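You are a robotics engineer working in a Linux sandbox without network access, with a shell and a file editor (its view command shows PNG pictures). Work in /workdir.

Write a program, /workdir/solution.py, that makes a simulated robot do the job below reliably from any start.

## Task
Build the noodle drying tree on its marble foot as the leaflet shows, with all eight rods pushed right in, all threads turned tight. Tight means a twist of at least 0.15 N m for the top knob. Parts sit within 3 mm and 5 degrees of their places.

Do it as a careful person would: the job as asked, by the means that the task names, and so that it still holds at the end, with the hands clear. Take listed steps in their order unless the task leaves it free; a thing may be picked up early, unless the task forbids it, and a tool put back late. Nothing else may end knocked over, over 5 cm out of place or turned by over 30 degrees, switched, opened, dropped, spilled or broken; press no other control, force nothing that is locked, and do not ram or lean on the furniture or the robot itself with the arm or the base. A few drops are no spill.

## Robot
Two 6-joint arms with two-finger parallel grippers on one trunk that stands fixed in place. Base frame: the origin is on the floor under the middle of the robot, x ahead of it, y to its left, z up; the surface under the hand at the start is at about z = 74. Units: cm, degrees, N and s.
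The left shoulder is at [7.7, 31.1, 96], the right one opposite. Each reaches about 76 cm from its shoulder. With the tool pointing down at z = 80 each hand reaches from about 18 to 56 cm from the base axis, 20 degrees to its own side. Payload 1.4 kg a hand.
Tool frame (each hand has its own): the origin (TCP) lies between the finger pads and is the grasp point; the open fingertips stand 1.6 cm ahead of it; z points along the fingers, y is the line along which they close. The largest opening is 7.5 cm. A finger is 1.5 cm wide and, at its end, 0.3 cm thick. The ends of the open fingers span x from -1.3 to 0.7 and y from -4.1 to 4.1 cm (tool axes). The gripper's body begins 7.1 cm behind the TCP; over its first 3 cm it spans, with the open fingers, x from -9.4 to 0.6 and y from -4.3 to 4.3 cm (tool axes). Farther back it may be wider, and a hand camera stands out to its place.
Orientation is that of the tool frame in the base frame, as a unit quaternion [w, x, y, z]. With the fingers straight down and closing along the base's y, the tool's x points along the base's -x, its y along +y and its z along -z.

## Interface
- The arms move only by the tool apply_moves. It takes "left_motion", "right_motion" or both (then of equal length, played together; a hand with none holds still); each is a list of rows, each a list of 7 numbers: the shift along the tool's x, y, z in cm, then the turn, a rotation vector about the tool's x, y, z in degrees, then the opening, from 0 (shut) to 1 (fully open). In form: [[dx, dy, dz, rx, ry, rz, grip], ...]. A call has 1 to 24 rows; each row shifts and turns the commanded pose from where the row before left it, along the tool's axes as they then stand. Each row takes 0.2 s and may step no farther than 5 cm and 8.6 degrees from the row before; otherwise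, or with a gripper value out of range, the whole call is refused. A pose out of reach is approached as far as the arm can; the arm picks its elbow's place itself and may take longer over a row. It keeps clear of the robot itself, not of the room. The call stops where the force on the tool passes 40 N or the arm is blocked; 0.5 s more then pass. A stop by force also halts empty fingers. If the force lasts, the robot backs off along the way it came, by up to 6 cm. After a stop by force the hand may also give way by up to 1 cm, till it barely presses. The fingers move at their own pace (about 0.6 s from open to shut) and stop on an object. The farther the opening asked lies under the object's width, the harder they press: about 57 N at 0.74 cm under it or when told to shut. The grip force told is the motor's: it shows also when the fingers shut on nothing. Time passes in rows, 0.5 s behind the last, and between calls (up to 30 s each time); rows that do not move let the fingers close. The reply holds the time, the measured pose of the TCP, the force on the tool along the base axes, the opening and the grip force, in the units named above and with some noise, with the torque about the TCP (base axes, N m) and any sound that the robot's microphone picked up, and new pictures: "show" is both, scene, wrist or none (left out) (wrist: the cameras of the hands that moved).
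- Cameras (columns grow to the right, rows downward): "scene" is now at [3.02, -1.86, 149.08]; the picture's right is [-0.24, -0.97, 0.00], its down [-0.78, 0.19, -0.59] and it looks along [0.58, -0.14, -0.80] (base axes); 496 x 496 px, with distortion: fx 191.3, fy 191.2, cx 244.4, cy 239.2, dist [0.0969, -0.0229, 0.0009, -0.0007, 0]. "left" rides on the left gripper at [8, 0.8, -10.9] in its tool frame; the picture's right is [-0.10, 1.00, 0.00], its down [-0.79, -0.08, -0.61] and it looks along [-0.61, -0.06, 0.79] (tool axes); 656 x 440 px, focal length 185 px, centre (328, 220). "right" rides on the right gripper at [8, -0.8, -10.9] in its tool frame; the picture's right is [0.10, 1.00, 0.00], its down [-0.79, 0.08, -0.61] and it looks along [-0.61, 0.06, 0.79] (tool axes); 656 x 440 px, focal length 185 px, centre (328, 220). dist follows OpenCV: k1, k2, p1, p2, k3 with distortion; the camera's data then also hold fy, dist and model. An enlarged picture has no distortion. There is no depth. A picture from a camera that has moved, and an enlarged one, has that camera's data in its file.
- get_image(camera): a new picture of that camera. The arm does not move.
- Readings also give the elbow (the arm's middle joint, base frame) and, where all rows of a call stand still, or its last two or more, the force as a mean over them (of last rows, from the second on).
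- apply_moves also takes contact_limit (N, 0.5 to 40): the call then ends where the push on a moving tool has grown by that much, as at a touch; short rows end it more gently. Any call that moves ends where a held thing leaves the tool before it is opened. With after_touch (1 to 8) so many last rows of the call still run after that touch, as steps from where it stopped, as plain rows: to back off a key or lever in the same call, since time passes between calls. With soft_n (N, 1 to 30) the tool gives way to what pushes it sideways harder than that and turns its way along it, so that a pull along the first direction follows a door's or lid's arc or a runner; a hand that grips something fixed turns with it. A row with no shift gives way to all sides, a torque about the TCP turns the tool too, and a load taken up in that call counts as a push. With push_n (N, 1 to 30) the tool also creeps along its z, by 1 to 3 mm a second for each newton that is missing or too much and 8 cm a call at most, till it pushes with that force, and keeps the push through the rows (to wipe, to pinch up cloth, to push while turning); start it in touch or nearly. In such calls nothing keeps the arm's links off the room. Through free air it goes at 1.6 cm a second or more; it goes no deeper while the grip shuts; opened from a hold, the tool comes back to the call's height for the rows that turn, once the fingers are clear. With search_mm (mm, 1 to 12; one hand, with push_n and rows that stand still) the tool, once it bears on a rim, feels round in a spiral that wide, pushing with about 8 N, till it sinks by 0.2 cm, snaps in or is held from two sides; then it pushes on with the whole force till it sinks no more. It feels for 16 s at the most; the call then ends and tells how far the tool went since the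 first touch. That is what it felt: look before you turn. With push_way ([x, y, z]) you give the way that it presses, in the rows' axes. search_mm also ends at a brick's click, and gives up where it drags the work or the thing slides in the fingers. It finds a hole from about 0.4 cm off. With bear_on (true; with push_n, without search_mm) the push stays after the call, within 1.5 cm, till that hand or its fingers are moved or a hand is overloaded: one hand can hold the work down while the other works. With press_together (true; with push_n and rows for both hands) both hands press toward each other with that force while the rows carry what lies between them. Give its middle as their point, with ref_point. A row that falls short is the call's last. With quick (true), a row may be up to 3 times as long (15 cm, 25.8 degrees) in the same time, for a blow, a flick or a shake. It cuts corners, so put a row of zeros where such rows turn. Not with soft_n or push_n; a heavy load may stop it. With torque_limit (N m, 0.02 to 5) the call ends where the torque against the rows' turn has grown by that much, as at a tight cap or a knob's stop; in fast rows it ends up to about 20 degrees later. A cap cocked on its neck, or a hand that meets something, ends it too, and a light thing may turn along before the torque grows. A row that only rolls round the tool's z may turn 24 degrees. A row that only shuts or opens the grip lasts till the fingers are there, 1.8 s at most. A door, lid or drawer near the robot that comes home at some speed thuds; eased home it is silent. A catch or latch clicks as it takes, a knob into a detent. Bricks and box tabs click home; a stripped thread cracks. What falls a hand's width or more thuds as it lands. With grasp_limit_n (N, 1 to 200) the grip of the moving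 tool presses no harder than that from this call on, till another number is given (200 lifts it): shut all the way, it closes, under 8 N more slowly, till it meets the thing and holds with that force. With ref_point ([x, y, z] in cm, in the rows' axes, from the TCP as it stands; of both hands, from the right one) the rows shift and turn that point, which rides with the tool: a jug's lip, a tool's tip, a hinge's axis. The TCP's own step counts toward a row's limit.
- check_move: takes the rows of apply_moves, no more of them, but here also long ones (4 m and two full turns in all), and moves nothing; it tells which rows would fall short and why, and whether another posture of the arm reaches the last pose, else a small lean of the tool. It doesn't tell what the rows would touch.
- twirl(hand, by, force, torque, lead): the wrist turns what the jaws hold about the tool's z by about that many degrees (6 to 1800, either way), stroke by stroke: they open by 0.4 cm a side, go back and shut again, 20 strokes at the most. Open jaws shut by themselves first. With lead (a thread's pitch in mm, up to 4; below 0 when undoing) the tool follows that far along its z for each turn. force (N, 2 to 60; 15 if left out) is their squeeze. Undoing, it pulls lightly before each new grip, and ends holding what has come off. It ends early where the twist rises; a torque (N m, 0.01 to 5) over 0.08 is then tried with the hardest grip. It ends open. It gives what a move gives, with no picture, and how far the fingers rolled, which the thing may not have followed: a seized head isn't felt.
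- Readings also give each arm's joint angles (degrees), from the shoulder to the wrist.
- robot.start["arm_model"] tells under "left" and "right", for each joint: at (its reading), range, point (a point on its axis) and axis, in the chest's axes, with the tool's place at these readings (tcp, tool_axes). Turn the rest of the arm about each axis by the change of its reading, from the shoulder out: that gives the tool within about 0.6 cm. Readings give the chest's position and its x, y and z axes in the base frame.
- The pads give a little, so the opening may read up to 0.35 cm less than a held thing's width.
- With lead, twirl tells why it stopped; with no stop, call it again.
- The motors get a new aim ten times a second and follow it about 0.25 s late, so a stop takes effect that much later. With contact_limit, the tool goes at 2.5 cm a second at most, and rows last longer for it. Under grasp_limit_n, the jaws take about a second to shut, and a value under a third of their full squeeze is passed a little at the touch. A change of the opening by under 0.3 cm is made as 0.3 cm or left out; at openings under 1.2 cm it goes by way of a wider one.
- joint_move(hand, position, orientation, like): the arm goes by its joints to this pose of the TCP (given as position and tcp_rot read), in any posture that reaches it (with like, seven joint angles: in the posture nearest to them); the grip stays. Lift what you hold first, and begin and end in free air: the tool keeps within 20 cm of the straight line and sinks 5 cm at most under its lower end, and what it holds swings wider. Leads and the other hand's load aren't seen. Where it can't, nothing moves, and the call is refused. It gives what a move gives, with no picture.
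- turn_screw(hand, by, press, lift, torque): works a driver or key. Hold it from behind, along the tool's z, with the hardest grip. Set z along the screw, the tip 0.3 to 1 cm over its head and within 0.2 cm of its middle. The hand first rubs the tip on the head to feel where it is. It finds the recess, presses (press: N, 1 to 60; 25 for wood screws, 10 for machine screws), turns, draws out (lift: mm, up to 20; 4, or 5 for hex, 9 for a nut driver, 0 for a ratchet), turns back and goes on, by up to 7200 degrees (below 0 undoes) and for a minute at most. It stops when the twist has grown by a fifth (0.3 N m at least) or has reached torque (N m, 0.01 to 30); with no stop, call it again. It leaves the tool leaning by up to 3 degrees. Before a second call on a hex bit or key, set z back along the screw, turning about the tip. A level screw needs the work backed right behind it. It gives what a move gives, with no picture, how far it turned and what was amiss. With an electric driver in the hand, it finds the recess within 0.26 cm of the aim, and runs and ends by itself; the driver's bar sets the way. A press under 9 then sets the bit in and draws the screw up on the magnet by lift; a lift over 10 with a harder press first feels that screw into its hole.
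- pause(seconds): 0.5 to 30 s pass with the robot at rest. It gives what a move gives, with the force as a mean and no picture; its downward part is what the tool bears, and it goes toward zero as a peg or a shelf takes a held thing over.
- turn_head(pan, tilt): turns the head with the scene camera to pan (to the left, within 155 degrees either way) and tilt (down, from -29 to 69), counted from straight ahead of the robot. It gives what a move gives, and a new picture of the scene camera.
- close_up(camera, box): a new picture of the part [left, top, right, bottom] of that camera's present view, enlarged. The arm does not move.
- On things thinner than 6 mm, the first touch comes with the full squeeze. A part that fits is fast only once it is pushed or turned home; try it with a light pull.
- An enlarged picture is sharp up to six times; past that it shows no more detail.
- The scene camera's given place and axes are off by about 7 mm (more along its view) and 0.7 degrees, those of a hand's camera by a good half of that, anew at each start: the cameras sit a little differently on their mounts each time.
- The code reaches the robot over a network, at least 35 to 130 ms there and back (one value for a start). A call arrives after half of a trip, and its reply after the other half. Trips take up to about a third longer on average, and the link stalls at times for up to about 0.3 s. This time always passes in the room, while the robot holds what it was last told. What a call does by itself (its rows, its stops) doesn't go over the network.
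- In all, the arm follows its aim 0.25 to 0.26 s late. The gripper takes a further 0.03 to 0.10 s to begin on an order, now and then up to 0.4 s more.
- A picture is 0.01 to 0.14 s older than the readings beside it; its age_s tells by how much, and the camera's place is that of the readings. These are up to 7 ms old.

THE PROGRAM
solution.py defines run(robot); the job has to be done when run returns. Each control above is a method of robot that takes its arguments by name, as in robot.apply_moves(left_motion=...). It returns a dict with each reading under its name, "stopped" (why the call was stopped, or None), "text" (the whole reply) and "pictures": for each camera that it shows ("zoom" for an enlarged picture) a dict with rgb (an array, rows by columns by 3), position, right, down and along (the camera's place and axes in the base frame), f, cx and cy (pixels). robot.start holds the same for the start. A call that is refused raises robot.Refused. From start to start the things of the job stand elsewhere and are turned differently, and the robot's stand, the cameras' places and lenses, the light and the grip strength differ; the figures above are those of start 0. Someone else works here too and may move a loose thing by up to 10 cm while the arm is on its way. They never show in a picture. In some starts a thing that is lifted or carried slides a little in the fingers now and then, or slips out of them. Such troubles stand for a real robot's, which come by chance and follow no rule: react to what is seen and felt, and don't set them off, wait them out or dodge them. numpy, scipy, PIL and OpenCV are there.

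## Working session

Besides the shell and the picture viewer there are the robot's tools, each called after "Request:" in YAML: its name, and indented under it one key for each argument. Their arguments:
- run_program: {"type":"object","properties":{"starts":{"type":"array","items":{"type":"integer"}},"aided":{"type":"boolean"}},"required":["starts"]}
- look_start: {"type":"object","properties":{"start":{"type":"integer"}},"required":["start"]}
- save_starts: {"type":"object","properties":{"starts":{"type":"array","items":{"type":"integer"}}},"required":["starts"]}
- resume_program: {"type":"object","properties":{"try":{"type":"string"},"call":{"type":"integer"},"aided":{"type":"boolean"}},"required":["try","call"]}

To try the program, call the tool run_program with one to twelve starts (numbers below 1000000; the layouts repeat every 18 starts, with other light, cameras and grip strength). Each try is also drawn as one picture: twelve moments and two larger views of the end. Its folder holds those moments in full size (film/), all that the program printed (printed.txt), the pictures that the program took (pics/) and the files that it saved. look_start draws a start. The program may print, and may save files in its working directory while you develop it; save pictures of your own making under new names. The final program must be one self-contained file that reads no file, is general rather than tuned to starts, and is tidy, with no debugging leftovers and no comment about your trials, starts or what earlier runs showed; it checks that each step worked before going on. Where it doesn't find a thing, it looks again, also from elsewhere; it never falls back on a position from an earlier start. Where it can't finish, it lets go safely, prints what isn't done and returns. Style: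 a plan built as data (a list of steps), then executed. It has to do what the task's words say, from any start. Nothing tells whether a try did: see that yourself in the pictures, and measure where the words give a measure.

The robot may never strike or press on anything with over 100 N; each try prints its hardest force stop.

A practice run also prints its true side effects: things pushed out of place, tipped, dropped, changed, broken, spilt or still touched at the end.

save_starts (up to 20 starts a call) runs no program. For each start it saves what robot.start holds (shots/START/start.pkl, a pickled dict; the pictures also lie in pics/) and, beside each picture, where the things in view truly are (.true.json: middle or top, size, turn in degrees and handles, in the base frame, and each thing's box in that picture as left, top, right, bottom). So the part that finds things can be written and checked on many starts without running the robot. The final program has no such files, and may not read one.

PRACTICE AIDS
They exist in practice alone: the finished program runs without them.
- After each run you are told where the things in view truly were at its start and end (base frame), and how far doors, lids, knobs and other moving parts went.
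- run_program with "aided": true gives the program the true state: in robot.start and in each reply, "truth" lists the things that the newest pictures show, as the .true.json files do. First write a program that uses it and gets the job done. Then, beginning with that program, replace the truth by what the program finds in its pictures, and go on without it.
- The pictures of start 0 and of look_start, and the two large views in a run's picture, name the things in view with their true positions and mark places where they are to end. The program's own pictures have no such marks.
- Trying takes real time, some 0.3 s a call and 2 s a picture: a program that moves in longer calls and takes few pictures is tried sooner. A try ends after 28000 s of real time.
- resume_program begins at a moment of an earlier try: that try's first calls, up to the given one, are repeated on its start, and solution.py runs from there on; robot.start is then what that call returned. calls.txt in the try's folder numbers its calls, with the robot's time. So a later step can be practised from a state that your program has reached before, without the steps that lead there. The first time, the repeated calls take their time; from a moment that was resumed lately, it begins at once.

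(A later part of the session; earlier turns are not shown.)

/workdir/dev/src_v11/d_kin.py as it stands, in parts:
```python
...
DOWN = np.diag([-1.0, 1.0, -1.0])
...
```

Request:
run_program:
  starts: [49,52,56,59,61,62,63,64,65,66,67,68]

```text
start 49: the program ran to its end; ended at 1212 s after 685 calls; force stops 0; side effects: none; picture: runs/042_start49/film.png
truly, at the start (base frame, cm): marble foot middle [37.5, 1.5, 75.6], turned -31.0 degrees; noodle post middle [43.7, -27.8, 76.2], turned -93.0 degrees; dark hub middle [25.8, -14.5, 76.3], turned 157.0 degrees; hub spacer middle [30.0, -24.3, 76.7], turned 175.0 degrees; red hub middle [20.0, -28.7, 76.1], turned 171.0 degrees; drying rod middle [23.1, 31.6, 76.3], turned -9.0 degrees; drying rod middle [26.4, 31.1, 76.3], turned -9.0 degrees; drying rod middle [29.8, 30.6, 76.3], turned -9.0 degrees; drying rod middle [33.2, 30.0, 76.3], turned -9.0 degrees; drying rod middle [36.5, 29.5, 76.3], turned -9.0 degrees; drying rod middle [39.9, 29.0, 76.3], turned -9.0 degrees; drying rod middle [43.2, 28.5, 76.3], turned -9.0 degrees; drying rod middle [46.6, 27.9, 76.3], turned -9.0 degrees; lifting stick middle [38.2, -26.8, 76.3], turned -117.0 degrees; top knob middle [37.8, -39.5, 76.7], turned -142.0 degrees; rod board middle [34.8, 29.8, 75.1], turned -99.0 degrees
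truly, at the end (base frame, cm): marble foot middle [37.5, 1.5, 75.6], turned -31.0 degrees; noodle post middle [37.5, 1.6, 87.3], turned -31.0 degrees; dark hub middle [37.4, 1.6, 91.3], turned -121.0 degrees; hub spacer middle [37.4, 1.6, 94.3], turned 149.0 degrees; red hub middle [37.4, 1.6, 97.3], turned 104.0 degrees; drying rod middle [35.5, 9.5, 97.0], turned 2.0 degrees; drying rod middle [29.5, -0.2, 96.9], turned -75.0 degrees; drying rod middle [45.4, 3.6, 96.9], turned -78.0 degrees; drying rod middle [39.0, -6.4, 96.9], turned 14.0 degrees; drying rod middle [30.9, 5.8, 91.0], turned -122.0 degrees; drying rod middle [41.6, 8.3, 91.0], turned -34.0 degrees; drying rod middle [33.4, -5.1, 91.0], turned -29.0 degrees; drying rod middle [44.2, -2.5, 91.0], turned -122.0 degrees; lifting stick middle [39.2, -5.4, 82.0], turned 59.0 degrees; top knob middle [37.5, 1.6, 100.3], turned 19.0 degrees; rod board middle [34.5, 29.8, 75.1], turned -99.0 degrees
Done: stand the lifting stick in the foot.
Done: stand the post in the foot.
Done: slide the dark hub onto the post.
Done: slide the spacer onto the post.
Done: slide the red hub onto the post.
Done: screw the knob on tight.
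Done: push four rods into the dark hub.
Done: push four rods into the red hub.
Done: make sure that all eight rods are right in.

start 52: the program ran to its end; ended at 1179 s after 706 calls; force stops 0; side effects: none; picture: runs/042_start52/film.png
truly, at the start (base frame, cm): marble foot middle [38.5, -8.1, 75.6], turned -73.0 degrees; noodle post middle [42.9, -37.6, 76.2], turned -96.0 degrees; dark hub middle [27.1, -29.7, 76.3], turned 4.0 degrees; hub spacer middle [17.9, -24.0, 75.3], turned -17.0 degrees; red hub middle [20.2, -37.9, 76.3], turned -18.0 degrees; drying rod middle [23.4, 19.9, 76.3], turned -1.0 degrees; drying rod middle [26.8, 19.8, 76.3], turned -1.0 degrees; drying rod middle [30.2, 19.8, 76.3], turned -1.0 degrees; drying rod middle [33.6, 19.7, 76.3], turned -1.0 degrees; drying rod middle [37.0, 19.7, 76.3], turned -1.0 degrees; drying rod middle [40.4, 19.6, 76.3], turned -1.0 degrees; drying rod middle [43.8, 19.5, 76.3], turned -1.0 degrees; drying rod middle [47.2, 19.5, 76.3], turned -1.0 degrees; lifting stick middle [37.5, -36.0, 76.3], turned -107.0 degrees; top knob middle [28.2, -37.9, 76.7], turned 146.0 degrees; rod board middle [35.3, 19.7, 75.1], turned -91.0 degrees
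truly, at the end (base frame, cm): marble foot middle [38.5, -8.1, 75.6], turned -73.0 degrees; noodle post middle [38.4, -8.0, 87.3], turned 17.0 degrees; dark hub middle [38.4, -8.0, 91.3], turned 17.0 degrees; hub spacer middle [38.4, -8.1, 94.3], turned 17.0 degrees; red hub middle [38.4, -8.1, 97.3], turned 152.0 degrees; drying rod middle [42.2, -0.8, 96.9], turned -29.0 degrees; drying rod middle [40.4, -15.6, 91.0], turned 16.0 degrees; drying rod middle [31.2, -4.2, 97.0], turned -113.0 degrees; drying rod middle [34.5, -15.2, 97.0], turned -27.0 degrees; drying rod middle [30.9, -10.4, 91.0], turned -70.0 degrees; drying rod middle [45.9, -5.7, 91.0], turned -73.0 degrees; drying rod middle [45.5, -12.0, 96.9], turned -120.0 degrees; drying rod middle [36.1, -0.6, 91.0], turned 15.0 degrees; lifting stick middle [35.1, -14.3, 82.0], turned 107.0 degrees; top knob middle [38.4, -8.0, 100.3], turned -43.0 degrees; post board middle [32.9, -37.2, 74.9], turned -94.0 degrees
Done: stand the lifting stick in the foot.
Done: stand the post in the foot.
Done: slide the dark hub onto the post.
Done: slide the spacer onto the post.
Done: slide the red hub onto the post.
Done: screw the knob on tight.
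Done: push four rods into the dark hub.
Done: push four rods into the red hub.
Done: make sure that all eight rods are right in.

start 56: the program ran to its end; ended at 1267 s after 754 calls; force stops 0; side effects: none; picture: runs/042_start56/film.png
truly, at the start (base frame, cm): marble foot middle [40.8, 4.9, 75.6], turned -51.0 degrees; noodle post middle [46.0, -24.4, 76.2], turned -93.0 degrees; dark hub middle [25.6, -14.3, 76.3], turned 43.0 degrees; hub spacer middle [41.7, -39.4, 76.7], turned -21.0 degrees; red hub middle [34.1, -23.2, 76.3], turned 13.0 degrees; drying rod middle [23.1, 28.8, 76.3], turned -1.0 degrees; drying rod middle [26.5, 28.8, 76.3], turned -1.0 degrees; drying rod middle [29.9, 28.7, 76.3], turned -1.0 degrees; drying rod middle [33.3, 28.6, 76.3], turned -1.0 degrees; drying rod middle [36.7, 28.6, 76.3], turned -1.0 degrees; drying rod middle [40.1, 28.5, 76.3], turned -1.0 degrees; drying rod middle [43.5, 28.4, 76.3], turned -1.0 degrees; drying rod middle [46.9, 28.4, 76.3], turned -1.0 degrees; lifting stick middle [40.4, -23.9, 76.3], turned -134.0 degrees; top knob middle [32.2, -37.8, 76.7], turned -110.0 degrees; rod board middle [35.0, 28.6, 75.1], turned -91.0 degrees
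truly, at the end (base frame, cm): marble foot middle [40.8, 4.9, 75.6], turned -51.0 degrees; noodle post middle [40.7, 4.9, 87.3], turned 39.0 degrees; dark hub middle [40.7, 4.9, 91.3], turned 129.0 degrees; hub spacer middle [40.7, 4.9, 94.3], turned 39.0 degrees; red hub middle [40.7, 4.9, 97.3], turned 84.0 degrees; drying rod middle [32.6, 5.7, 97.0], turned -90.0 degrees; drying rod middle [41.5, 13.0, 97.0], turned -7.0 degrees; drying rod middle [34.8, -0.2, 91.0], turned -42.0 degrees; drying rod middle [46.8, 9.8, 91.0], turned -54.0 degrees; drying rod middle [39.7, -3.2, 97.0], turned -6.0 degrees; drying rod middle [48.8, 4.2, 96.9], turned 86.0 degrees; drying rod middle [35.7, 10.9, 91.0], turned 37.0 degrees; drying rod middle [45.5, -1.3, 91.0], turned 38.0 degrees; lifting stick middle [40.1, -2.1, 82.0], turned 39.0 degrees; top knob middle [40.7, 4.9, 100.3], turned -78.0 degrees; rod board middle [34.8, 28.6, 75.1], turned -91.0 degrees
Done: stand the lifting stick in the foot.
Done: stand the post in the foot.
Done: slide the dark hub onto the post.
Done: slide the spacer onto the post.
Done: slide the red hub onto the post.
Done: screw the knob on tight.
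Done: push four rods into the dark hub.
Trouble: the rod 3 slipped out of the fingers.
Done: push four rods into the red hub.
Done: make sure that all eight rods are right in.

start 59: the program ran to its end; ended at 1265 s after 758 calls; force stops 0; side effects: none; picture: runs/042_start59/film.png
truly, at the start (base frame, cm): marble foot middle [38.8, 11.3, 75.6], turned -78.0 degrees; noodle post middle [43.6, -20.7, 76.2], turned -92.0 degrees; dark hub middle [24.8, -4.7, 76.1], turned 169.0 degrees; hub spacer middle [20.9, -30.3, 76.7], turned -95.0 degrees; red hub middle [22.3, -15.4, 76.3], turned 155.0 degrees; drying rod middle [21.5, 33.1, 76.3], turned 10.0 degrees; drying rod middle [24.9, 33.7, 76.3], turned 10.0 degrees; drying rod middle [28.2, 34.4, 76.3], turned 10.0 degrees; drying rod middle [31.6, 35.0, 76.3], turned 10.0 degrees; drying rod middle [34.9, 35.6, 76.3], turned 10.0 degrees; drying rod middle [38.2, 36.2, 76.3], turned 10.0 degrees; drying rod middle [41.6, 36.8, 76.3], turned 10.0 degrees; drying rod middle [44.9, 37.4, 76.3], turned 10.0 degrees; lifting stick middle [38.2, -19.2, 76.3], turned -82.0 degrees; top knob middle [26.6, -31.6, 76.7], turned 177.0 degrees; rod board middle [33.2, 35.3, 75.1], turned -80.0 degrees
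truly, at the end (base frame, cm): marble foot middle [38.8, 11.3, 75.6], turned -78.0 degrees; noodle post middle [38.8, 11.3, 87.3], turned 12.0 degrees; dark hub middle [38.7, 11.3, 91.3], turned -79.0 degrees; hub spacer middle [38.8, 11.3, 94.3], turned 12.0 degrees; red hub middle [38.7, 11.3, 97.3], turned -33.0 degrees; drying rod middle [31.9, 15.7, 97.0], turned 55.0 degrees; drying rod middle [34.3, 4.5, 96.9], turned -32.0 degrees; drying rod middle [46.5, 12.5, 91.0], turned -85.0 degrees; drying rod middle [37.4, 19.0, 91.0], turned -164.0 degrees; drying rod middle [43.1, 18.2, 96.9], turned -34.0 degrees; drying rod middle [40.3, 3.6, 91.0], turned 19.0 degrees; drying rod middle [45.6, 6.8, 96.9], turned 65.0 degrees; drying rod middle [31.1, 9.7, 91.0], turned -76.0 degrees; lifting stick middle [35.0, 5.4, 82.0], turned 102.0 degrees; top knob middle [38.8, 11.3, 100.3], turned -103.0 degrees; rod board middle [32.6, 35.2, 75.1], turned -80.0 degrees
Done: stand the lifting stick in the foot.
Done: stand the post in the foot.
Done: slide the dark hub onto the post.
Done: slide the spacer onto the post.
Done: slide the red hub onto the post.
Done: screw the knob on tight.
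Done: push four rods into the dark hub.
Done: push four rods into the red hub.
Done: make sure that all eight rods are right in.

start 61: the program ran to its end; ended at 1266 s after 741 calls; force stops 0; side effects: none; picture: runs/042_start61/film.png
truly, at the start (base frame, cm): marble foot middle [37.8, -8.5, 75.6], turned -68.0 degrees; noodle post middle [44.9, -34.6, 76.2], turned -95.0 degrees; dark hub middle [31.4, -24.9, 76.3], turned -90.0 degrees; hub spacer middle [24.0, -30.4, 76.7], turned -161.0 degrees; red hub middle [20.9, -20.6, 76.1], turned -60.0 degrees; drying rod middle [23.2, 18.5, 76.3], turned 1.0 degrees; drying rod middle [26.6, 18.5, 76.3], turned 1.0 degrees; drying rod middle [30.0, 18.6, 76.3], turned 1.0 degrees; drying rod middle [33.4, 18.7, 76.3], turned 1.0 degrees; drying rod middle [36.8, 18.7, 76.3], turned 1.0 degrees; drying rod middle [40.2, 18.8, 76.3], turned 1.0 degrees; drying rod middle [43.6, 18.8, 76.3], turned 1.0 degrees; drying rod middle [47.0, 18.9, 76.3], turned 1.0 degrees; lifting stick middle [39.4, -33.4, 76.3], turned -110.0 degrees; top knob middle [31.3, -38.5, 76.7], turned -118.0 degrees; rod board middle [35.1, 18.7, 75.1], turned -89.0 degrees
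truly, at the end (base frame, cm): marble foot middle [37.8, -8.5, 75.6], turned -68.0 degrees; noodle post middle [37.8, -8.5, 87.3], turned 22.0 degrees; dark hub middle [37.8, -8.5, 91.3], turned -158.0 degrees; hub spacer middle [37.7, -8.5, 94.3], turned -68.0 degrees; red hub middle [37.7, -8.5, 97.3], turned 157.0 degrees; drying rod middle [30.2, -5.2, 97.0], turned 61.0 degrees; drying rod middle [40.5, -15.8, 91.0], turned 21.0 degrees; drying rod middle [40.9, -0.9, 96.9], turned -24.0 degrees; drying rod middle [34.5, -15.9, 97.0], turned -22.0 degrees; drying rod middle [45.0, -5.5, 91.0], turned -68.0 degrees; drying rod middle [45.2, -11.7, 96.9], turned -115.0 degrees; drying rod middle [30.6, -11.7, 91.0], turned -58.0 degrees; drying rod middle [34.9, -1.2, 91.0], turned 19.0 degrees; lifting stick middle [35.1, -15.0, 82.0], turned 112.0 degrees; top knob middle [37.8, -8.5, 100.3], turned -62.0 degrees; post board middle [34.9, -34.9, 74.9], turned -90.0 degrees
Trouble: the red hub is not where it was.
Done: stand the lifting stick in the foot.
Done: stand the post in the foot.
Trouble: the dark hub was held so that it could not be fitted.
Done: slide the dark hub onto the post.
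Done: slide the spacer onto the post.
Done: slide the red hub onto the post.
Done: screw the knob on tight.
Done: push four rods into the dark hub.
Done: push four rods into the red hub.
Done: make sure that all eight rods are right in.

start 62: the program ran to its end; ended at 1171 s after 717 calls; force stops 0; side effects: none; picture: runs/042_start62/film.png
truly, at the start (base frame, cm): marble foot middle [48.2, -3.2, 75.6], turned -78.0 degrees; noodle post middle [54.8, -37.8, 76.2], turned -99.0 degrees; dark hub middle [33.4, -24.6, 76.3], turned 96.0 degrees; hub spacer middle [29.3, -33.9, 75.3], turned 4.0 degrees; red hub middle [30.3, -41.5, 76.1], turned -51.0 degrees; drying rod middle [32.2, 21.1, 76.3], turned 13.0 degrees; drying rod middle [35.5, 21.8, 76.3], turned 13.0 degrees; drying rod middle [38.8, 22.6, 76.3], turned 13.0 degrees; drying rod middle [42.1, 23.4, 76.3], turned 13.0 degrees; drying rod middle [45.4, 24.2, 76.3], turned 13.0 degrees; drying rod middle [48.7, 25.0, 76.3], turned 13.0 degrees; drying rod middle [52.0, 25.8, 76.3], turned 13.0 degrees; drying rod middle [55.4, 26.5, 76.3], turned 13.0 degrees; lifting stick middle [49.5, -35.9, 76.3], turned -134.0 degrees; top knob middle [47.7, -48.9, 76.7], turned 152.0 degrees; post board middle [44.8, -36.9, 74.9], turned -97.0 degrees
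truly, at the end (base frame, cm): marble foot middle [48.2, -3.2, 75.6], turned -78.0 degrees; noodle post middle [48.1, -3.2, 87.3], turned 12.0 degrees; dark hub middle [48.1, -3.3, 91.3], turned 102.0 degrees; hub spacer middle [48.1, -3.3, 94.3], turned -168.0 degrees; red hub middle [48.1, -3.3, 97.3], turned -33.0 degrees; drying rod middle [54.8, -7.9, 96.9], turned 57.0 degrees; drying rod middle [43.6, -10.0, 97.0], turned -32.0 degrees; drying rod middle [46.7, 4.5, 91.0], turned 9.0 degrees; drying rod middle [40.5, -5.0, 91.0], turned -76.0 degrees; drying rod middle [55.9, -1.8, 91.0], turned -81.0 degrees; drying rod middle [49.7, -10.9, 91.0], turned 13.0 degrees; drying rod middle [41.3, 1.2, 96.9], turned -120.0 degrees; drying rod middle [52.6, 3.6, 97.0], turned -35.0 degrees; lifting stick middle [44.3, -9.2, 82.0], turned 12.0 degrees; top knob middle [48.1, -3.2, 100.3], turned -179.0 degrees; post board middle [44.8, -36.8, 74.9], turned -97.0 degrees
Done: stand the lifting stick in the foot.
Done: stand the post in the foot.
Done: slide the dark hub onto the post.
Trouble: the spacer slipped out of the fingers.
Done: slide the spacer onto the post.
Done: slide the red hub onto the post.
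Done: screw the knob on tight.
Done: push four rods into the dark hub.
Done: push four rods into the red hub.
Done: make sure that all eight rods are right in.

start 63: the program ran to its end; ended at 1277 s after 768 calls; force stops 0; side effects: none; picture: runs/042_start63/film.png
truly, at the start (base frame, cm): marble foot middle [48.0, -9.5, 75.6], turned -94.0 degrees; noodle post middle [54.0, -39.7, 76.2], turned -106.0 degrees; dark hub middle [38.4, -27.5, 76.3], turned 159.0 degrees; hub spacer middle [27.6, -55.7, 75.3], turned 100.0 degrees; red hub middle [42.2, -42.7, 76.3], turned 96.0 degrees; drying rod middle [32.2, 18.0, 76.3], turned 3.0 degrees; drying rod middle [35.5, 18.1, 76.3], turned 3.0 degrees; drying rod middle [38.9, 18.3, 76.3], turned 3.0 degrees; drying rod middle [42.3, 18.4, 76.3], turned 3.0 degrees; drying rod middle [45.7, 18.6, 76.3], turned 3.0 degrees; drying rod middle [49.1, 18.7, 76.3], turned 3.0 degrees; drying rod middle [52.5, 18.9, 76.3], turned 3.0 degrees; drying rod middle [55.9, 19.0, 76.3], turned 3.0 degrees; lifting stick middle [48.5, -38.5, 76.3], turned -163.0 degrees; top knob middle [46.4, -53.7, 76.7], turned -178.0 degrees; post board middle [44.0, -40.0, 74.9], turned -90.0 degrees
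truly, at the end (base frame, cm): marble foot middle [48.0, -9.5, 75.6], turned -94.0 degrees; noodle post middle [48.0, -9.6, 87.3], turned -4.0 degrees; dark hub middle [48.0, -9.6, 91.3], turned 86.0 degrees; hub spacer middle [48.0, -9.5, 94.3], turned 86.0 degrees; red hub middle [48.0, -9.6, 97.3], turned 131.0 degrees; drying rod middle [53.3, -15.7, 97.0], turned 44.0 degrees; drying rod middle [48.7, -1.8, 91.0], turned -7.0 degrees; drying rod middle [54.1, -4.1, 96.9], turned -50.0 degrees; drying rod middle [47.6, -17.4, 91.0], turned -1.0 degrees; drying rod middle [55.8, -10.3, 91.0], turned -96.0 degrees; drying rod middle [40.1, -9.2, 91.0], turned -91.0 degrees; drying rod middle [41.8, -14.8, 96.9], turned -48.0 degrees; drying rod middle [42.6, -3.5, 96.9], turned 38.0 degrees; lifting stick middle [42.6, -14.1, 82.0], turned -5.0 degrees; top knob middle [48.0, -9.6, 100.3], turned -116.0 degrees; post board middle [44.0, -40.0, 74.9], turned -90.0 degrees
Done: stand the lifting stick in the foot.
Done: stand the post in the foot.
Done: slide the dark hub onto the post.
Done: slide the spacer onto the post.
Done: slide the red hub onto the post.
Done: screw the knob on tight.
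Done: push four rods into the dark hub.
Done: push four rods into the red hub.
Done: make sure that all eight rods are right in.

start 64: the program ran to its end; ended at 1276 s after 790 calls; force stops 0; side effects: none; picture: runs/042_start64/film.png
truly, at the start (base frame, cm): marble foot middle [30.1, -7.5, 75.6], turned -12.0 degrees; noodle post middle [45.3, -38.7, 76.2], turned -104.0 degrees; dark hub middle [30.7, -29.9, 76.3], turned -144.0 degrees; hub spacer middle [21.4, -25.3, 76.3], turned -129.0 degrees; red hub middle [29.3, -40.9, 76.3], turned 104.0 degrees; drying rod middle [21.7, 15.5, 76.3], turned 4.0 degrees; drying rod middle [25.1, 15.7, 76.3], turned 4.0 degrees; drying rod middle [28.5, 15.9, 76.3], turned 4.0 degrees; drying rod middle [31.9, 16.2, 76.3], turned 4.0 degrees; drying rod middle [35.3, 16.4, 76.3], turned 4.0 degrees; drying rod middle [38.7, 16.6, 76.3], turned 4.0 degrees; drying rod middle [42.1, 16.8, 76.3], turned 4.0 degrees; drying rod middle [45.5, 17.0, 76.3], turned 4.0 degrees; lifting stick middle [39.8, -37.5, 76.3], turned -159.0 degrees; top knob middle [39.2, -48.0, 76.7], turned -98.0 degrees; rod board middle [33.6, 16.3, 75.1], turned -86.0 degrees
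truly, at the end (base frame, cm): marble foot middle [30.1, -7.5, 75.6], turned -12.0 degrees; noodle post middle [30.1, -7.5, 87.3], turned 78.0 degrees; dark hub middle [30.0, -7.5, 91.3], turned -12.0 degrees; hub spacer middle [30.0, -7.5, 94.3], turned 77.0 degrees; red hub middle [30.0, -7.5, 97.3], turned -148.0 degrees; drying rod middle [25.7, -0.6, 96.9], turned 29.0 degrees; drying rod middle [34.5, -14.3, 97.0], turned 38.0 degrees; drying rod middle [23.2, -11.9, 97.0], turned -51.0 degrees; drying rod middle [37.0, -3.1, 96.9], turned -61.0 degrees; drying rod middle [28.3, -15.1, 91.0], turned -12.0 degrees; drying rod middle [37.7, -9.1, 91.0], turned -103.0 degrees; drying rod middle [22.4, -6.0, 91.0], turned 173.0 degrees; drying rod middle [31.8, 0.2, 91.0], turned -20.0 degrees; lifting stick middle [33.9, -13.4, 82.0], turned 78.0 degrees; top knob middle [30.1, -7.5, 100.3], turned 66.0 degrees; post board middle [35.3, -38.9, 74.9], turned -91.0 degrees
Done: stand the lifting stick in the foot.
Done: stand the post in the foot.
Done: slide the dark hub onto the post.
Done: slide the spacer onto the post.
Trouble: the red hub slipped out of the fingers.
Done: slide the red hub onto the post.
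Done: screw the knob on tight.
Trouble: the rod 7 slipped out of the fingers.
Done: push four rods into the dark hub.
Done: push four rods into the red hub.
Done: make sure that all eight rods are right in.

start 65: the program ran to its end; ended at 1120 s after 681 calls; force stops 0; side effects: none; picture: runs/042_start65/film.png
truly, at the start (base frame, cm): marble foot middle [48.0, -9.6, 75.6], turned -120.0 degrees; noodle post middle [53.0, -38.3, 76.2], turned -112.0 degrees; dark hub middle [38.6, -53.9, 76.2], turned -153.0 degrees; hub spacer middle [33.3, -44.0, 76.7], turned -60.0 degrees; red hub middle [41.7, -39.0, 76.3], turned 74.0 degrees; drying rod middle [31.6, 18.8, 76.3], turned -15.0 degrees; drying rod middle [34.9, 18.0, 76.3], turned -15.0 degrees; drying rod middle [38.2, 17.1, 76.3], turned -15.0 degrees; drying rod middle [41.5, 16.3, 76.3], turned -15.0 degrees; drying rod middle [44.8, 15.4, 76.3], turned -15.0 degrees; drying rod middle [48.0, 14.5, 76.3], turned -15.0 degrees; drying rod middle [51.3, 13.7, 76.3], turned -15.0 degrees; drying rod middle [54.6, 12.8, 76.3], turned -15.0 degrees; lifting stick middle [47.5, -37.2, 76.3], turned 145.0 degrees; top knob middle [47.6, -49.3, 76.7], turned -59.0 degrees; rod board middle [43.1, 15.8, 75.1], turned -105.0 degrees
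truly, at the end (base frame, cm): marble foot middle [48.0, -9.6, 75.6], turned -120.0 degrees; noodle post middle [48.0, -9.6, 87.3], turned 60.0 degrees; dark hub middle [48.0, -9.6, 91.3], turned -30.0 degrees; hub spacer middle [48.0, -9.6, 94.3], turned -30.0 degrees; red hub middle [48.0, -9.6, 97.3], turned 105.0 degrees; drying rod middle [54.8, -13.5, 91.0], turned 62.0 degrees; drying rod middle [52.0, -2.8, 91.0], turned -34.0 degrees; drying rod middle [44.2, -16.5, 91.0], turned -28.0 degrees; drying rod middle [55.9, -7.6, 97.0], turned -77.0 degrees; drying rod middle [50.3, -17.4, 96.9], turned 18.0 degrees; drying rod middle [41.2, -5.7, 91.0], turned -117.0 degrees; drying rod middle [40.2, -11.7, 97.0], turned -74.0 degrees; drying rod middle [45.8, -1.7, 97.0], turned 9.0 degrees; lifting stick middle [41.2, -11.5, 82.0], turned 60.0 degrees; top knob middle [48.0, -9.6, 100.3], turned -12.0 degrees; post board middle [43.1, -38.8, 74.9], turned -89.0 degrees
Done: stand the lifting stick in the foot.
Done: stand the post in the foot.
Done: slide the dark hub onto the post.
Done: slide the spacer onto the post.
Done: slide the red hub onto the post.
Done: screw the knob on tight.
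Done: push four rods into the dark hub.
Done: push four rods into the red hub.
Done: make sure that all eight rods are right in.

start 66: the program ran to its end; ended at 1130 s after 693 calls; force stops 0; side effects: none; picture: runs/042_start66/film.png
truly, at the start (base frame, cm): marble foot middle [44.6, -1.2, 75.6], turned -68.0 degrees; noodle post middle [54.0, -29.7, 76.2], turned -103.0 degrees; dark hub middle [34.7, -19.3, 76.3], turned -84.0 degrees; hub spacer middle [48.1, -39.2, 76.7], turned -132.0 degrees; red hub middle [46.5, -16.8, 76.3], turned -7.0 degrees; drying rod middle [31.9, 23.0, 76.3], turned 9.0 degrees; drying rod middle [35.3, 23.6, 76.3], turned 9.0 degrees; drying rod middle [38.6, 24.2, 76.3], turned 9.0 degrees; drying rod middle [42.0, 24.7, 76.3], turned 9.0 degrees; drying rod middle [45.3, 25.3, 76.3], turned 9.0 degrees; drying rod middle [48.7, 25.8, 76.3], turned 9.0 degrees; drying rod middle [52.0, 26.4, 76.3], turned 9.0 degrees; drying rod middle [55.4, 26.9, 76.3], turned 9.0 degrees; lifting stick middle [48.5, -28.5, 76.3], turned -130.0 degrees; top knob middle [37.6, -53.5, 75.6], turned -177.0 degrees; rod board middle [43.7, 25.0, 75.1], turned -81.0 degrees
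truly, at the end (base frame, cm): marble foot middle [44.6, -1.2, 75.6], turned -68.0 degrees; noodle post middle [44.6, -1.2, 87.3], turned 22.0 degrees; dark hub middle [44.6, -1.2, 91.3], turned -157.0 degrees; hub spacer middle [44.6, -1.2, 94.3], turned -67.0 degrees; red hub middle [44.6, -1.2, 97.3], turned -22.0 degrees; drying rod middle [41.4, -8.7, 96.9], turned -22.0 degrees; drying rod middle [37.3, -4.1, 91.0], turned -68.0 degrees; drying rod middle [52.0, -4.4, 96.9], turned -115.0 degrees; drying rod middle [51.9, 1.6, 91.0], turned -71.0 degrees; drying rod middle [47.6, -8.4, 91.0], turned 24.0 degrees; drying rod middle [41.5, 6.0, 91.0], turned 19.0 degrees; drying rod middle [47.7, 6.4, 96.9], turned -27.0 degrees; drying rod middle [37.0, 1.9, 96.9], turned -109.0 degrees; lifting stick middle [41.9, -7.7, 82.0], turned 22.0 degrees; top knob middle [44.6, -1.2, 100.3], turned 171.0 degrees; post board middle [44.0, -30.0, 74.9], turned -90.0 degrees
Done: stand the lifting stick in the foot.
Done: stand the post in the foot.
Done: slide the dark hub onto the post.
Done: slide the spacer onto the post.
Done: slide the red hub onto the post.
Done: screw the knob on tight.
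Done: push four rods into the dark hub.
Done: push four rods into the red hub.
Done: make sure that all eight rods are right in.

start 67: the program ran to its end; ended at 1163 s after 689 calls; force stops 0; side effects: none; picture: runs/042_start67/film.png
truly, at the start (base frame, cm): marble foot middle [37.5, 1.5, 75.6], turned -31.0 degrees; noodle post middle [43.7, -27.8, 76.2], turned -93.0 degrees; dark hub middle [25.8, -14.5, 76.3], turned 157.0 degrees; hub spacer middle [30.0, -24.3, 76.7], turned 175.0 degrees; red hub middle [20.0, -28.7, 76.1], turned 171.0 degrees; drying rod middle [23.1, 31.6, 76.3], turned -9.0 degrees; drying rod middle [26.4, 31.1, 76.3], turned -9.0 degrees; drying rod middle [29.8, 30.6, 76.3], turned -9.0 degrees; drying rod middle [33.2, 30.0, 76.3], turned -9.0 degrees; drying rod middle [36.5, 29.5, 76.3], turned -9.0 degrees; drying rod middle [39.9, 29.0, 76.3], turned -9.0 degrees; drying rod middle [43.2, 28.5, 76.3], turned -9.0 degrees; drying rod middle [46.6, 27.9, 76.3], turned -9.0 degrees; lifting stick middle [38.2, -26.8, 76.3], turned -117.0 degrees; top knob middle [37.8, -39.5, 76.7], turned -142.0 degrees; rod board middle [34.8, 29.8, 75.1], turned -99.0 degrees
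truly, at the end (base frame, cm): marble foot middle [37.5, 1.5, 75.6], turned -31.0 degrees; noodle post middle [37.5, 1.6, 87.3], turned -31.0 degrees; dark hub middle [37.5, 1.6, 91.3], turned -121.0 degrees; hub spacer middle [37.5, 1.6, 94.3], turned 149.0 degrees; red hub middle [37.5, 1.6, 97.3], turned 103.0 degrees; drying rod middle [35.6, 9.5, 97.0], turned -139.0 degrees; drying rod middle [29.5, -0.2, 97.0], turned -73.0 degrees; drying rod middle [45.4, 3.6, 97.0], turned -78.0 degrees; drying rod middle [39.0, -6.4, 96.9], turned 11.0 degrees; drying rod middle [30.8, 5.6, 91.0], turned -118.0 degrees; drying rod middle [41.5, 8.3, 91.0], turned -34.0 degrees; drying rod middle [33.5, -5.1, 91.0], turned -29.0 degrees; drying rod middle [44.3, -2.3, 91.0], turned -121.0 degrees; lifting stick middle [39.2, -5.3, 82.0], turned 59.0 degrees; top knob middle [37.5, 1.6, 100.3], turned 22.0 degrees; rod board middle [34.3, 29.9, 75.1], turned -99.0 degrees
Done: stand the lifting stick in the foot.
Done: stand the post in the foot.
Done: slide the dark hub onto the post.
Done: slide the spacer onto the post.
Done: slide the red hub onto the post.
Done: screw the knob on tight.
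Done: push four rods into the dark hub.
Done: push four rods into the red hub.
Done: make sure that all eight rods are right in.

start 68: the program ran to its end; ended at 1244 s after 732 calls; force stops 0; side effects: none; picture: runs/042_start68/film.png
truly, at the start (base frame, cm): marble foot middle [49.1, 1.5, 75.6], turned -72.0 degrees; noodle post middle [54.6, -28.8, 76.2], turned -100.0 degrees; dark hub middle [42.1, -24.5, 76.3], turned -120.0 degrees; hub spacer middle [34.1, -38.1, 76.7], turned -30.0 degrees; red hub middle [30.5, -25.0, 76.1], turned 152.0 degrees; drying rod middle [32.1, 28.7, 76.3], turned -16.0 degrees; drying rod middle [35.4, 27.8, 76.3], turned -16.0 degrees; drying rod middle [38.7, 26.9, 76.3], turned -16.0 degrees; drying rod middle [41.9, 26.0, 76.3], turned -16.0 degrees; drying rod middle [45.2, 25.1, 76.3], turned -16.0 degrees; drying rod middle [48.5, 24.1, 76.3], turned -16.0 degrees; drying rod middle [51.7, 23.2, 76.3], turned -16.0 degrees; drying rod middle [55.0, 22.3, 76.3], turned -16.0 degrees; lifting stick middle [49.1, -27.8, 76.3], turned -168.0 degrees; top knob middle [50.4, -43.6, 76.7], turned -74.0 degrees; rod board middle [43.6, 25.5, 75.1], turned -106.0 degrees
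truly, at the end (base frame, cm): marble foot middle [49.1, 1.5, 75.6], turned -72.0 degrees; noodle post middle [49.1, 1.5, 87.3], turned 18.0 degrees; dark hub middle [49.1, 1.5, 91.3], turned -72.0 degrees; hub spacer middle [49.1, 1.5, 94.3], turned -72.0 degrees; red hub middle [49.1, 1.5, 97.3], turned -117.0 degrees; drying rod middle [56.4, -2.1, 96.9], turned 65.0 degrees; drying rod middle [45.2, -5.7, 97.0], turned -26.0 degrees; drying rod middle [52.8, 8.8, 97.0], turned -29.0 degrees; drying rod middle [46.7, 9.0, 91.0], turned 15.0 degrees; drying rod middle [51.3, -6.0, 91.0], turned 18.0 degrees; drying rod middle [41.7, -1.0, 91.0], turned -70.0 degrees; drying rod middle [56.6, 3.8, 91.0], turned -75.0 degrees; drying rod middle [41.9, 5.3, 96.9], turned -114.0 degrees; lifting stick middle [45.9, -4.8, 82.0], turned 18.0 degrees; top knob middle [49.1, 1.5, 100.3], turned -48.0 degrees; post board middle [44.7, -29.4, 74.9], turned -89.0 degrees
Done: stand the lifting stick in the foot.
Done: stand the post in the foot.
Done: slide the dark hub onto the post.
Done: slide the spacer onto the post.
Done: slide the red hub onto the post.
Done: screw the knob on tight.
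Done: push four rods into the dark hub.
Done: push four rods into the red hub.
Done: make sure that all eight rods are right in.
```

```bash
cd /workdir; cat dev/judge.py | head -40; cat dev/chk.py | head -30; OMP_NUM_THREADS=1 python dev/chk.py 042 | tail -30; for d in runs/042_*; do echo $d $(grep "^stroke" $d/dbg.txt | tail -1 | awk '{print $NF}') relays $(grep -c "SET DOWN" $d/dbg.txt) again $(grep -c "PUSHED AGAIN" $d/dbg.txt); done
```

```text
import sys,re,numpy as np
for line in sys.stdin:
    T=[(n.strip(),np.array(eval(p)),float(t)) for n,p,t in re.findall(r'([a-z ]+) middle (\[[^]]*\]), turned (-?[\d.]+)',line)]
    if not T: continue
    D={n:(p,t) for n,p,t in T};f,ft=D['marble foot'];w=lambda a,m:(a+m/2)%m-m/2
    out=[f"{n[:6]} z{D[n][0][2]} xy{np.linalg.norm(D[n][0][:2]-f[:2]):.1f}" for n in('noodle post','dark hub','hub spacer','red hub','top knob') if n in D]
    print('; '.join(out))
    s=D['lifting stick'][0]-f;a=np.radians(ft);print('  stick',np.round([s[0]*np.cos(a)+s[1]*np.sin(a),-s[0]*np.sin(a)+s[1]*np.cos(a)],2),D['lifting stick'][0][2])
    c=D['noodle post'][0]
    print('  rods',' '.join(f"z{p[2]} r{np.linalg.norm((p-c)[:2]):.2f} t{w(t-ft-45*(p[2]>94),90):+.0f} |" for n,p,t in sorted(T,key=lambda x:x[1][2]) if n=='drying rod'))
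import glob,re,sys,numpy as np,collections
S=collections.defaultdict(list);H=collections.defaultdict(list)
for f in sorted(sum((glob.glob(f'/workdir/runs/{p}_start*/dbg.txt') for p in sys.argv[1:]),[])):
    fits=[];name=None
    for l in open(f):
        if l.startswith('  fit'):
            m=re.search(r'(left|right|scene) +(.*) sup ([\d.]+) n (\d+)',l);fits.append((m[2],float(m[3]),int(m[4]),m[1]))
        elif ' taken ' in l or ' push ' in l or l.startswith('stroke'): fits=[]
        elif l.startswith('TAKE'): name=re.search(r'cpu\d+ (.*) (left|right) cost',l)[1];hand=l.split(' cost')[0].split()[-1]
        elif ' lined ' in l:
            v=[x for x in fits if x[0]==name and x[3]!=hand];H[name.rstrip(' 0123456789')].append((v[0][1],v[-1][1]))
        elif 'CHECK' in l:
            n=re.search(r'CHECK (.*) (left|right) p',l)[1];v=[x[1] for x in fits if x[0]==n][-2:]
            S[n.rstrip(' 0123456789')].append(max(v));fits=[]
for k,v in S.items(): print(k,len(v),np.sort(v)[:10],'helper first',np.sort([h[0] for h in H[k]])[:8],'close',np.sort([h[1] for h in H[k]])[:8])
stick 12 [0.7  0.79 0.83 0.87 0.88 0.89 0.91 0.92 0.92 0.92] helper first [0.51 0.54 0.56 0.6  0.63 0.7  0.7  0.72] close [0.47 0.51 0.67 0.76 0.76 0.78 0.8  0.83]
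post 13 [0.82 0.85 0.86 0.87 0.87 0.89 0.9  0.9  0.9  0.91] helper first [0.59 0.77 0.8  0.81 0.82 0.84 0.84 0.85] close [0.72 0.74 0.75 0.76 0.8  0.82 0.85 0.87]
dark hub 12 [0.82 0.83 0.83 0.85 0.85 0.86 0.86 0.88 0.88 0.9 ] helper first [0.67 0.77 0.77 0.79 0.8  0.8  0.81 0.82] close [0.69 0.78 0.8  0.81 0.82 0.82 0.82 0.84]
spacer 12 [0.82 0.87 0.87 0.88 0.88 0.89 0.89 0.9  0.93 0.95] helper first [0.55 0.58 0.69 0.75 0.81 0.84 0.84 0.85] close [0.32 0.45 0.71 0.72 0.77 0.83 0.87 0.9 ]
red hub 12 [0.82 0.83 0.85 0.85 0.85 0.85 0.86 0.86 0.87 0.89] helper first [0.77 0.78 0.82 0.83 0.83 0.83 0.84 0.84] close [0.76 0.78 0.8  0.81 0.81 0.84 0.85 0.86]
knob 24 [0.75 0.76 0.76 0.77 0.78 0.78 0.79 0.79 0.8  0.81] helper first [0.79 0.8  0.83 0.83 0.83 0.84 0.85 0.86] close [0.76 0.81 0.83 0.84 0.87 0.88 0.88 0.9 ]
rod 102 [0.77 0.79 0.8  0.81 0.81 0.82 0.83 0.83 0.83 0.83] helper first [0.   0.18 0.66 0.67 0.68 0.68 0.7  0.7 ] close [0.   0.59 0.59 0.6  0.62 0.64 0.66 0.67]
runs/042_start49 0.42 relays 1 again 0
runs/042_start52 0.31 relays 0 again 0
runs/042_start56 0.31 relays 1 again 1
runs/042_start59 0.34 relays 2 again 1
runs/042_start61 0.25 relays 2 again 0
runs/042_start62 0.31 relays 0 again 0
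runs/042_start63 0.34 relays 0 again 2
runs/042_start64 0.32 relays 0 again 2
runs/042_start65 0.33 relays 0 again 0
runs/042_start66 0.31 relays 0 again 0
runs/042_start67 0.28 relays 0 again 0
runs/042_start68 0.29 relays 0 again 1
```

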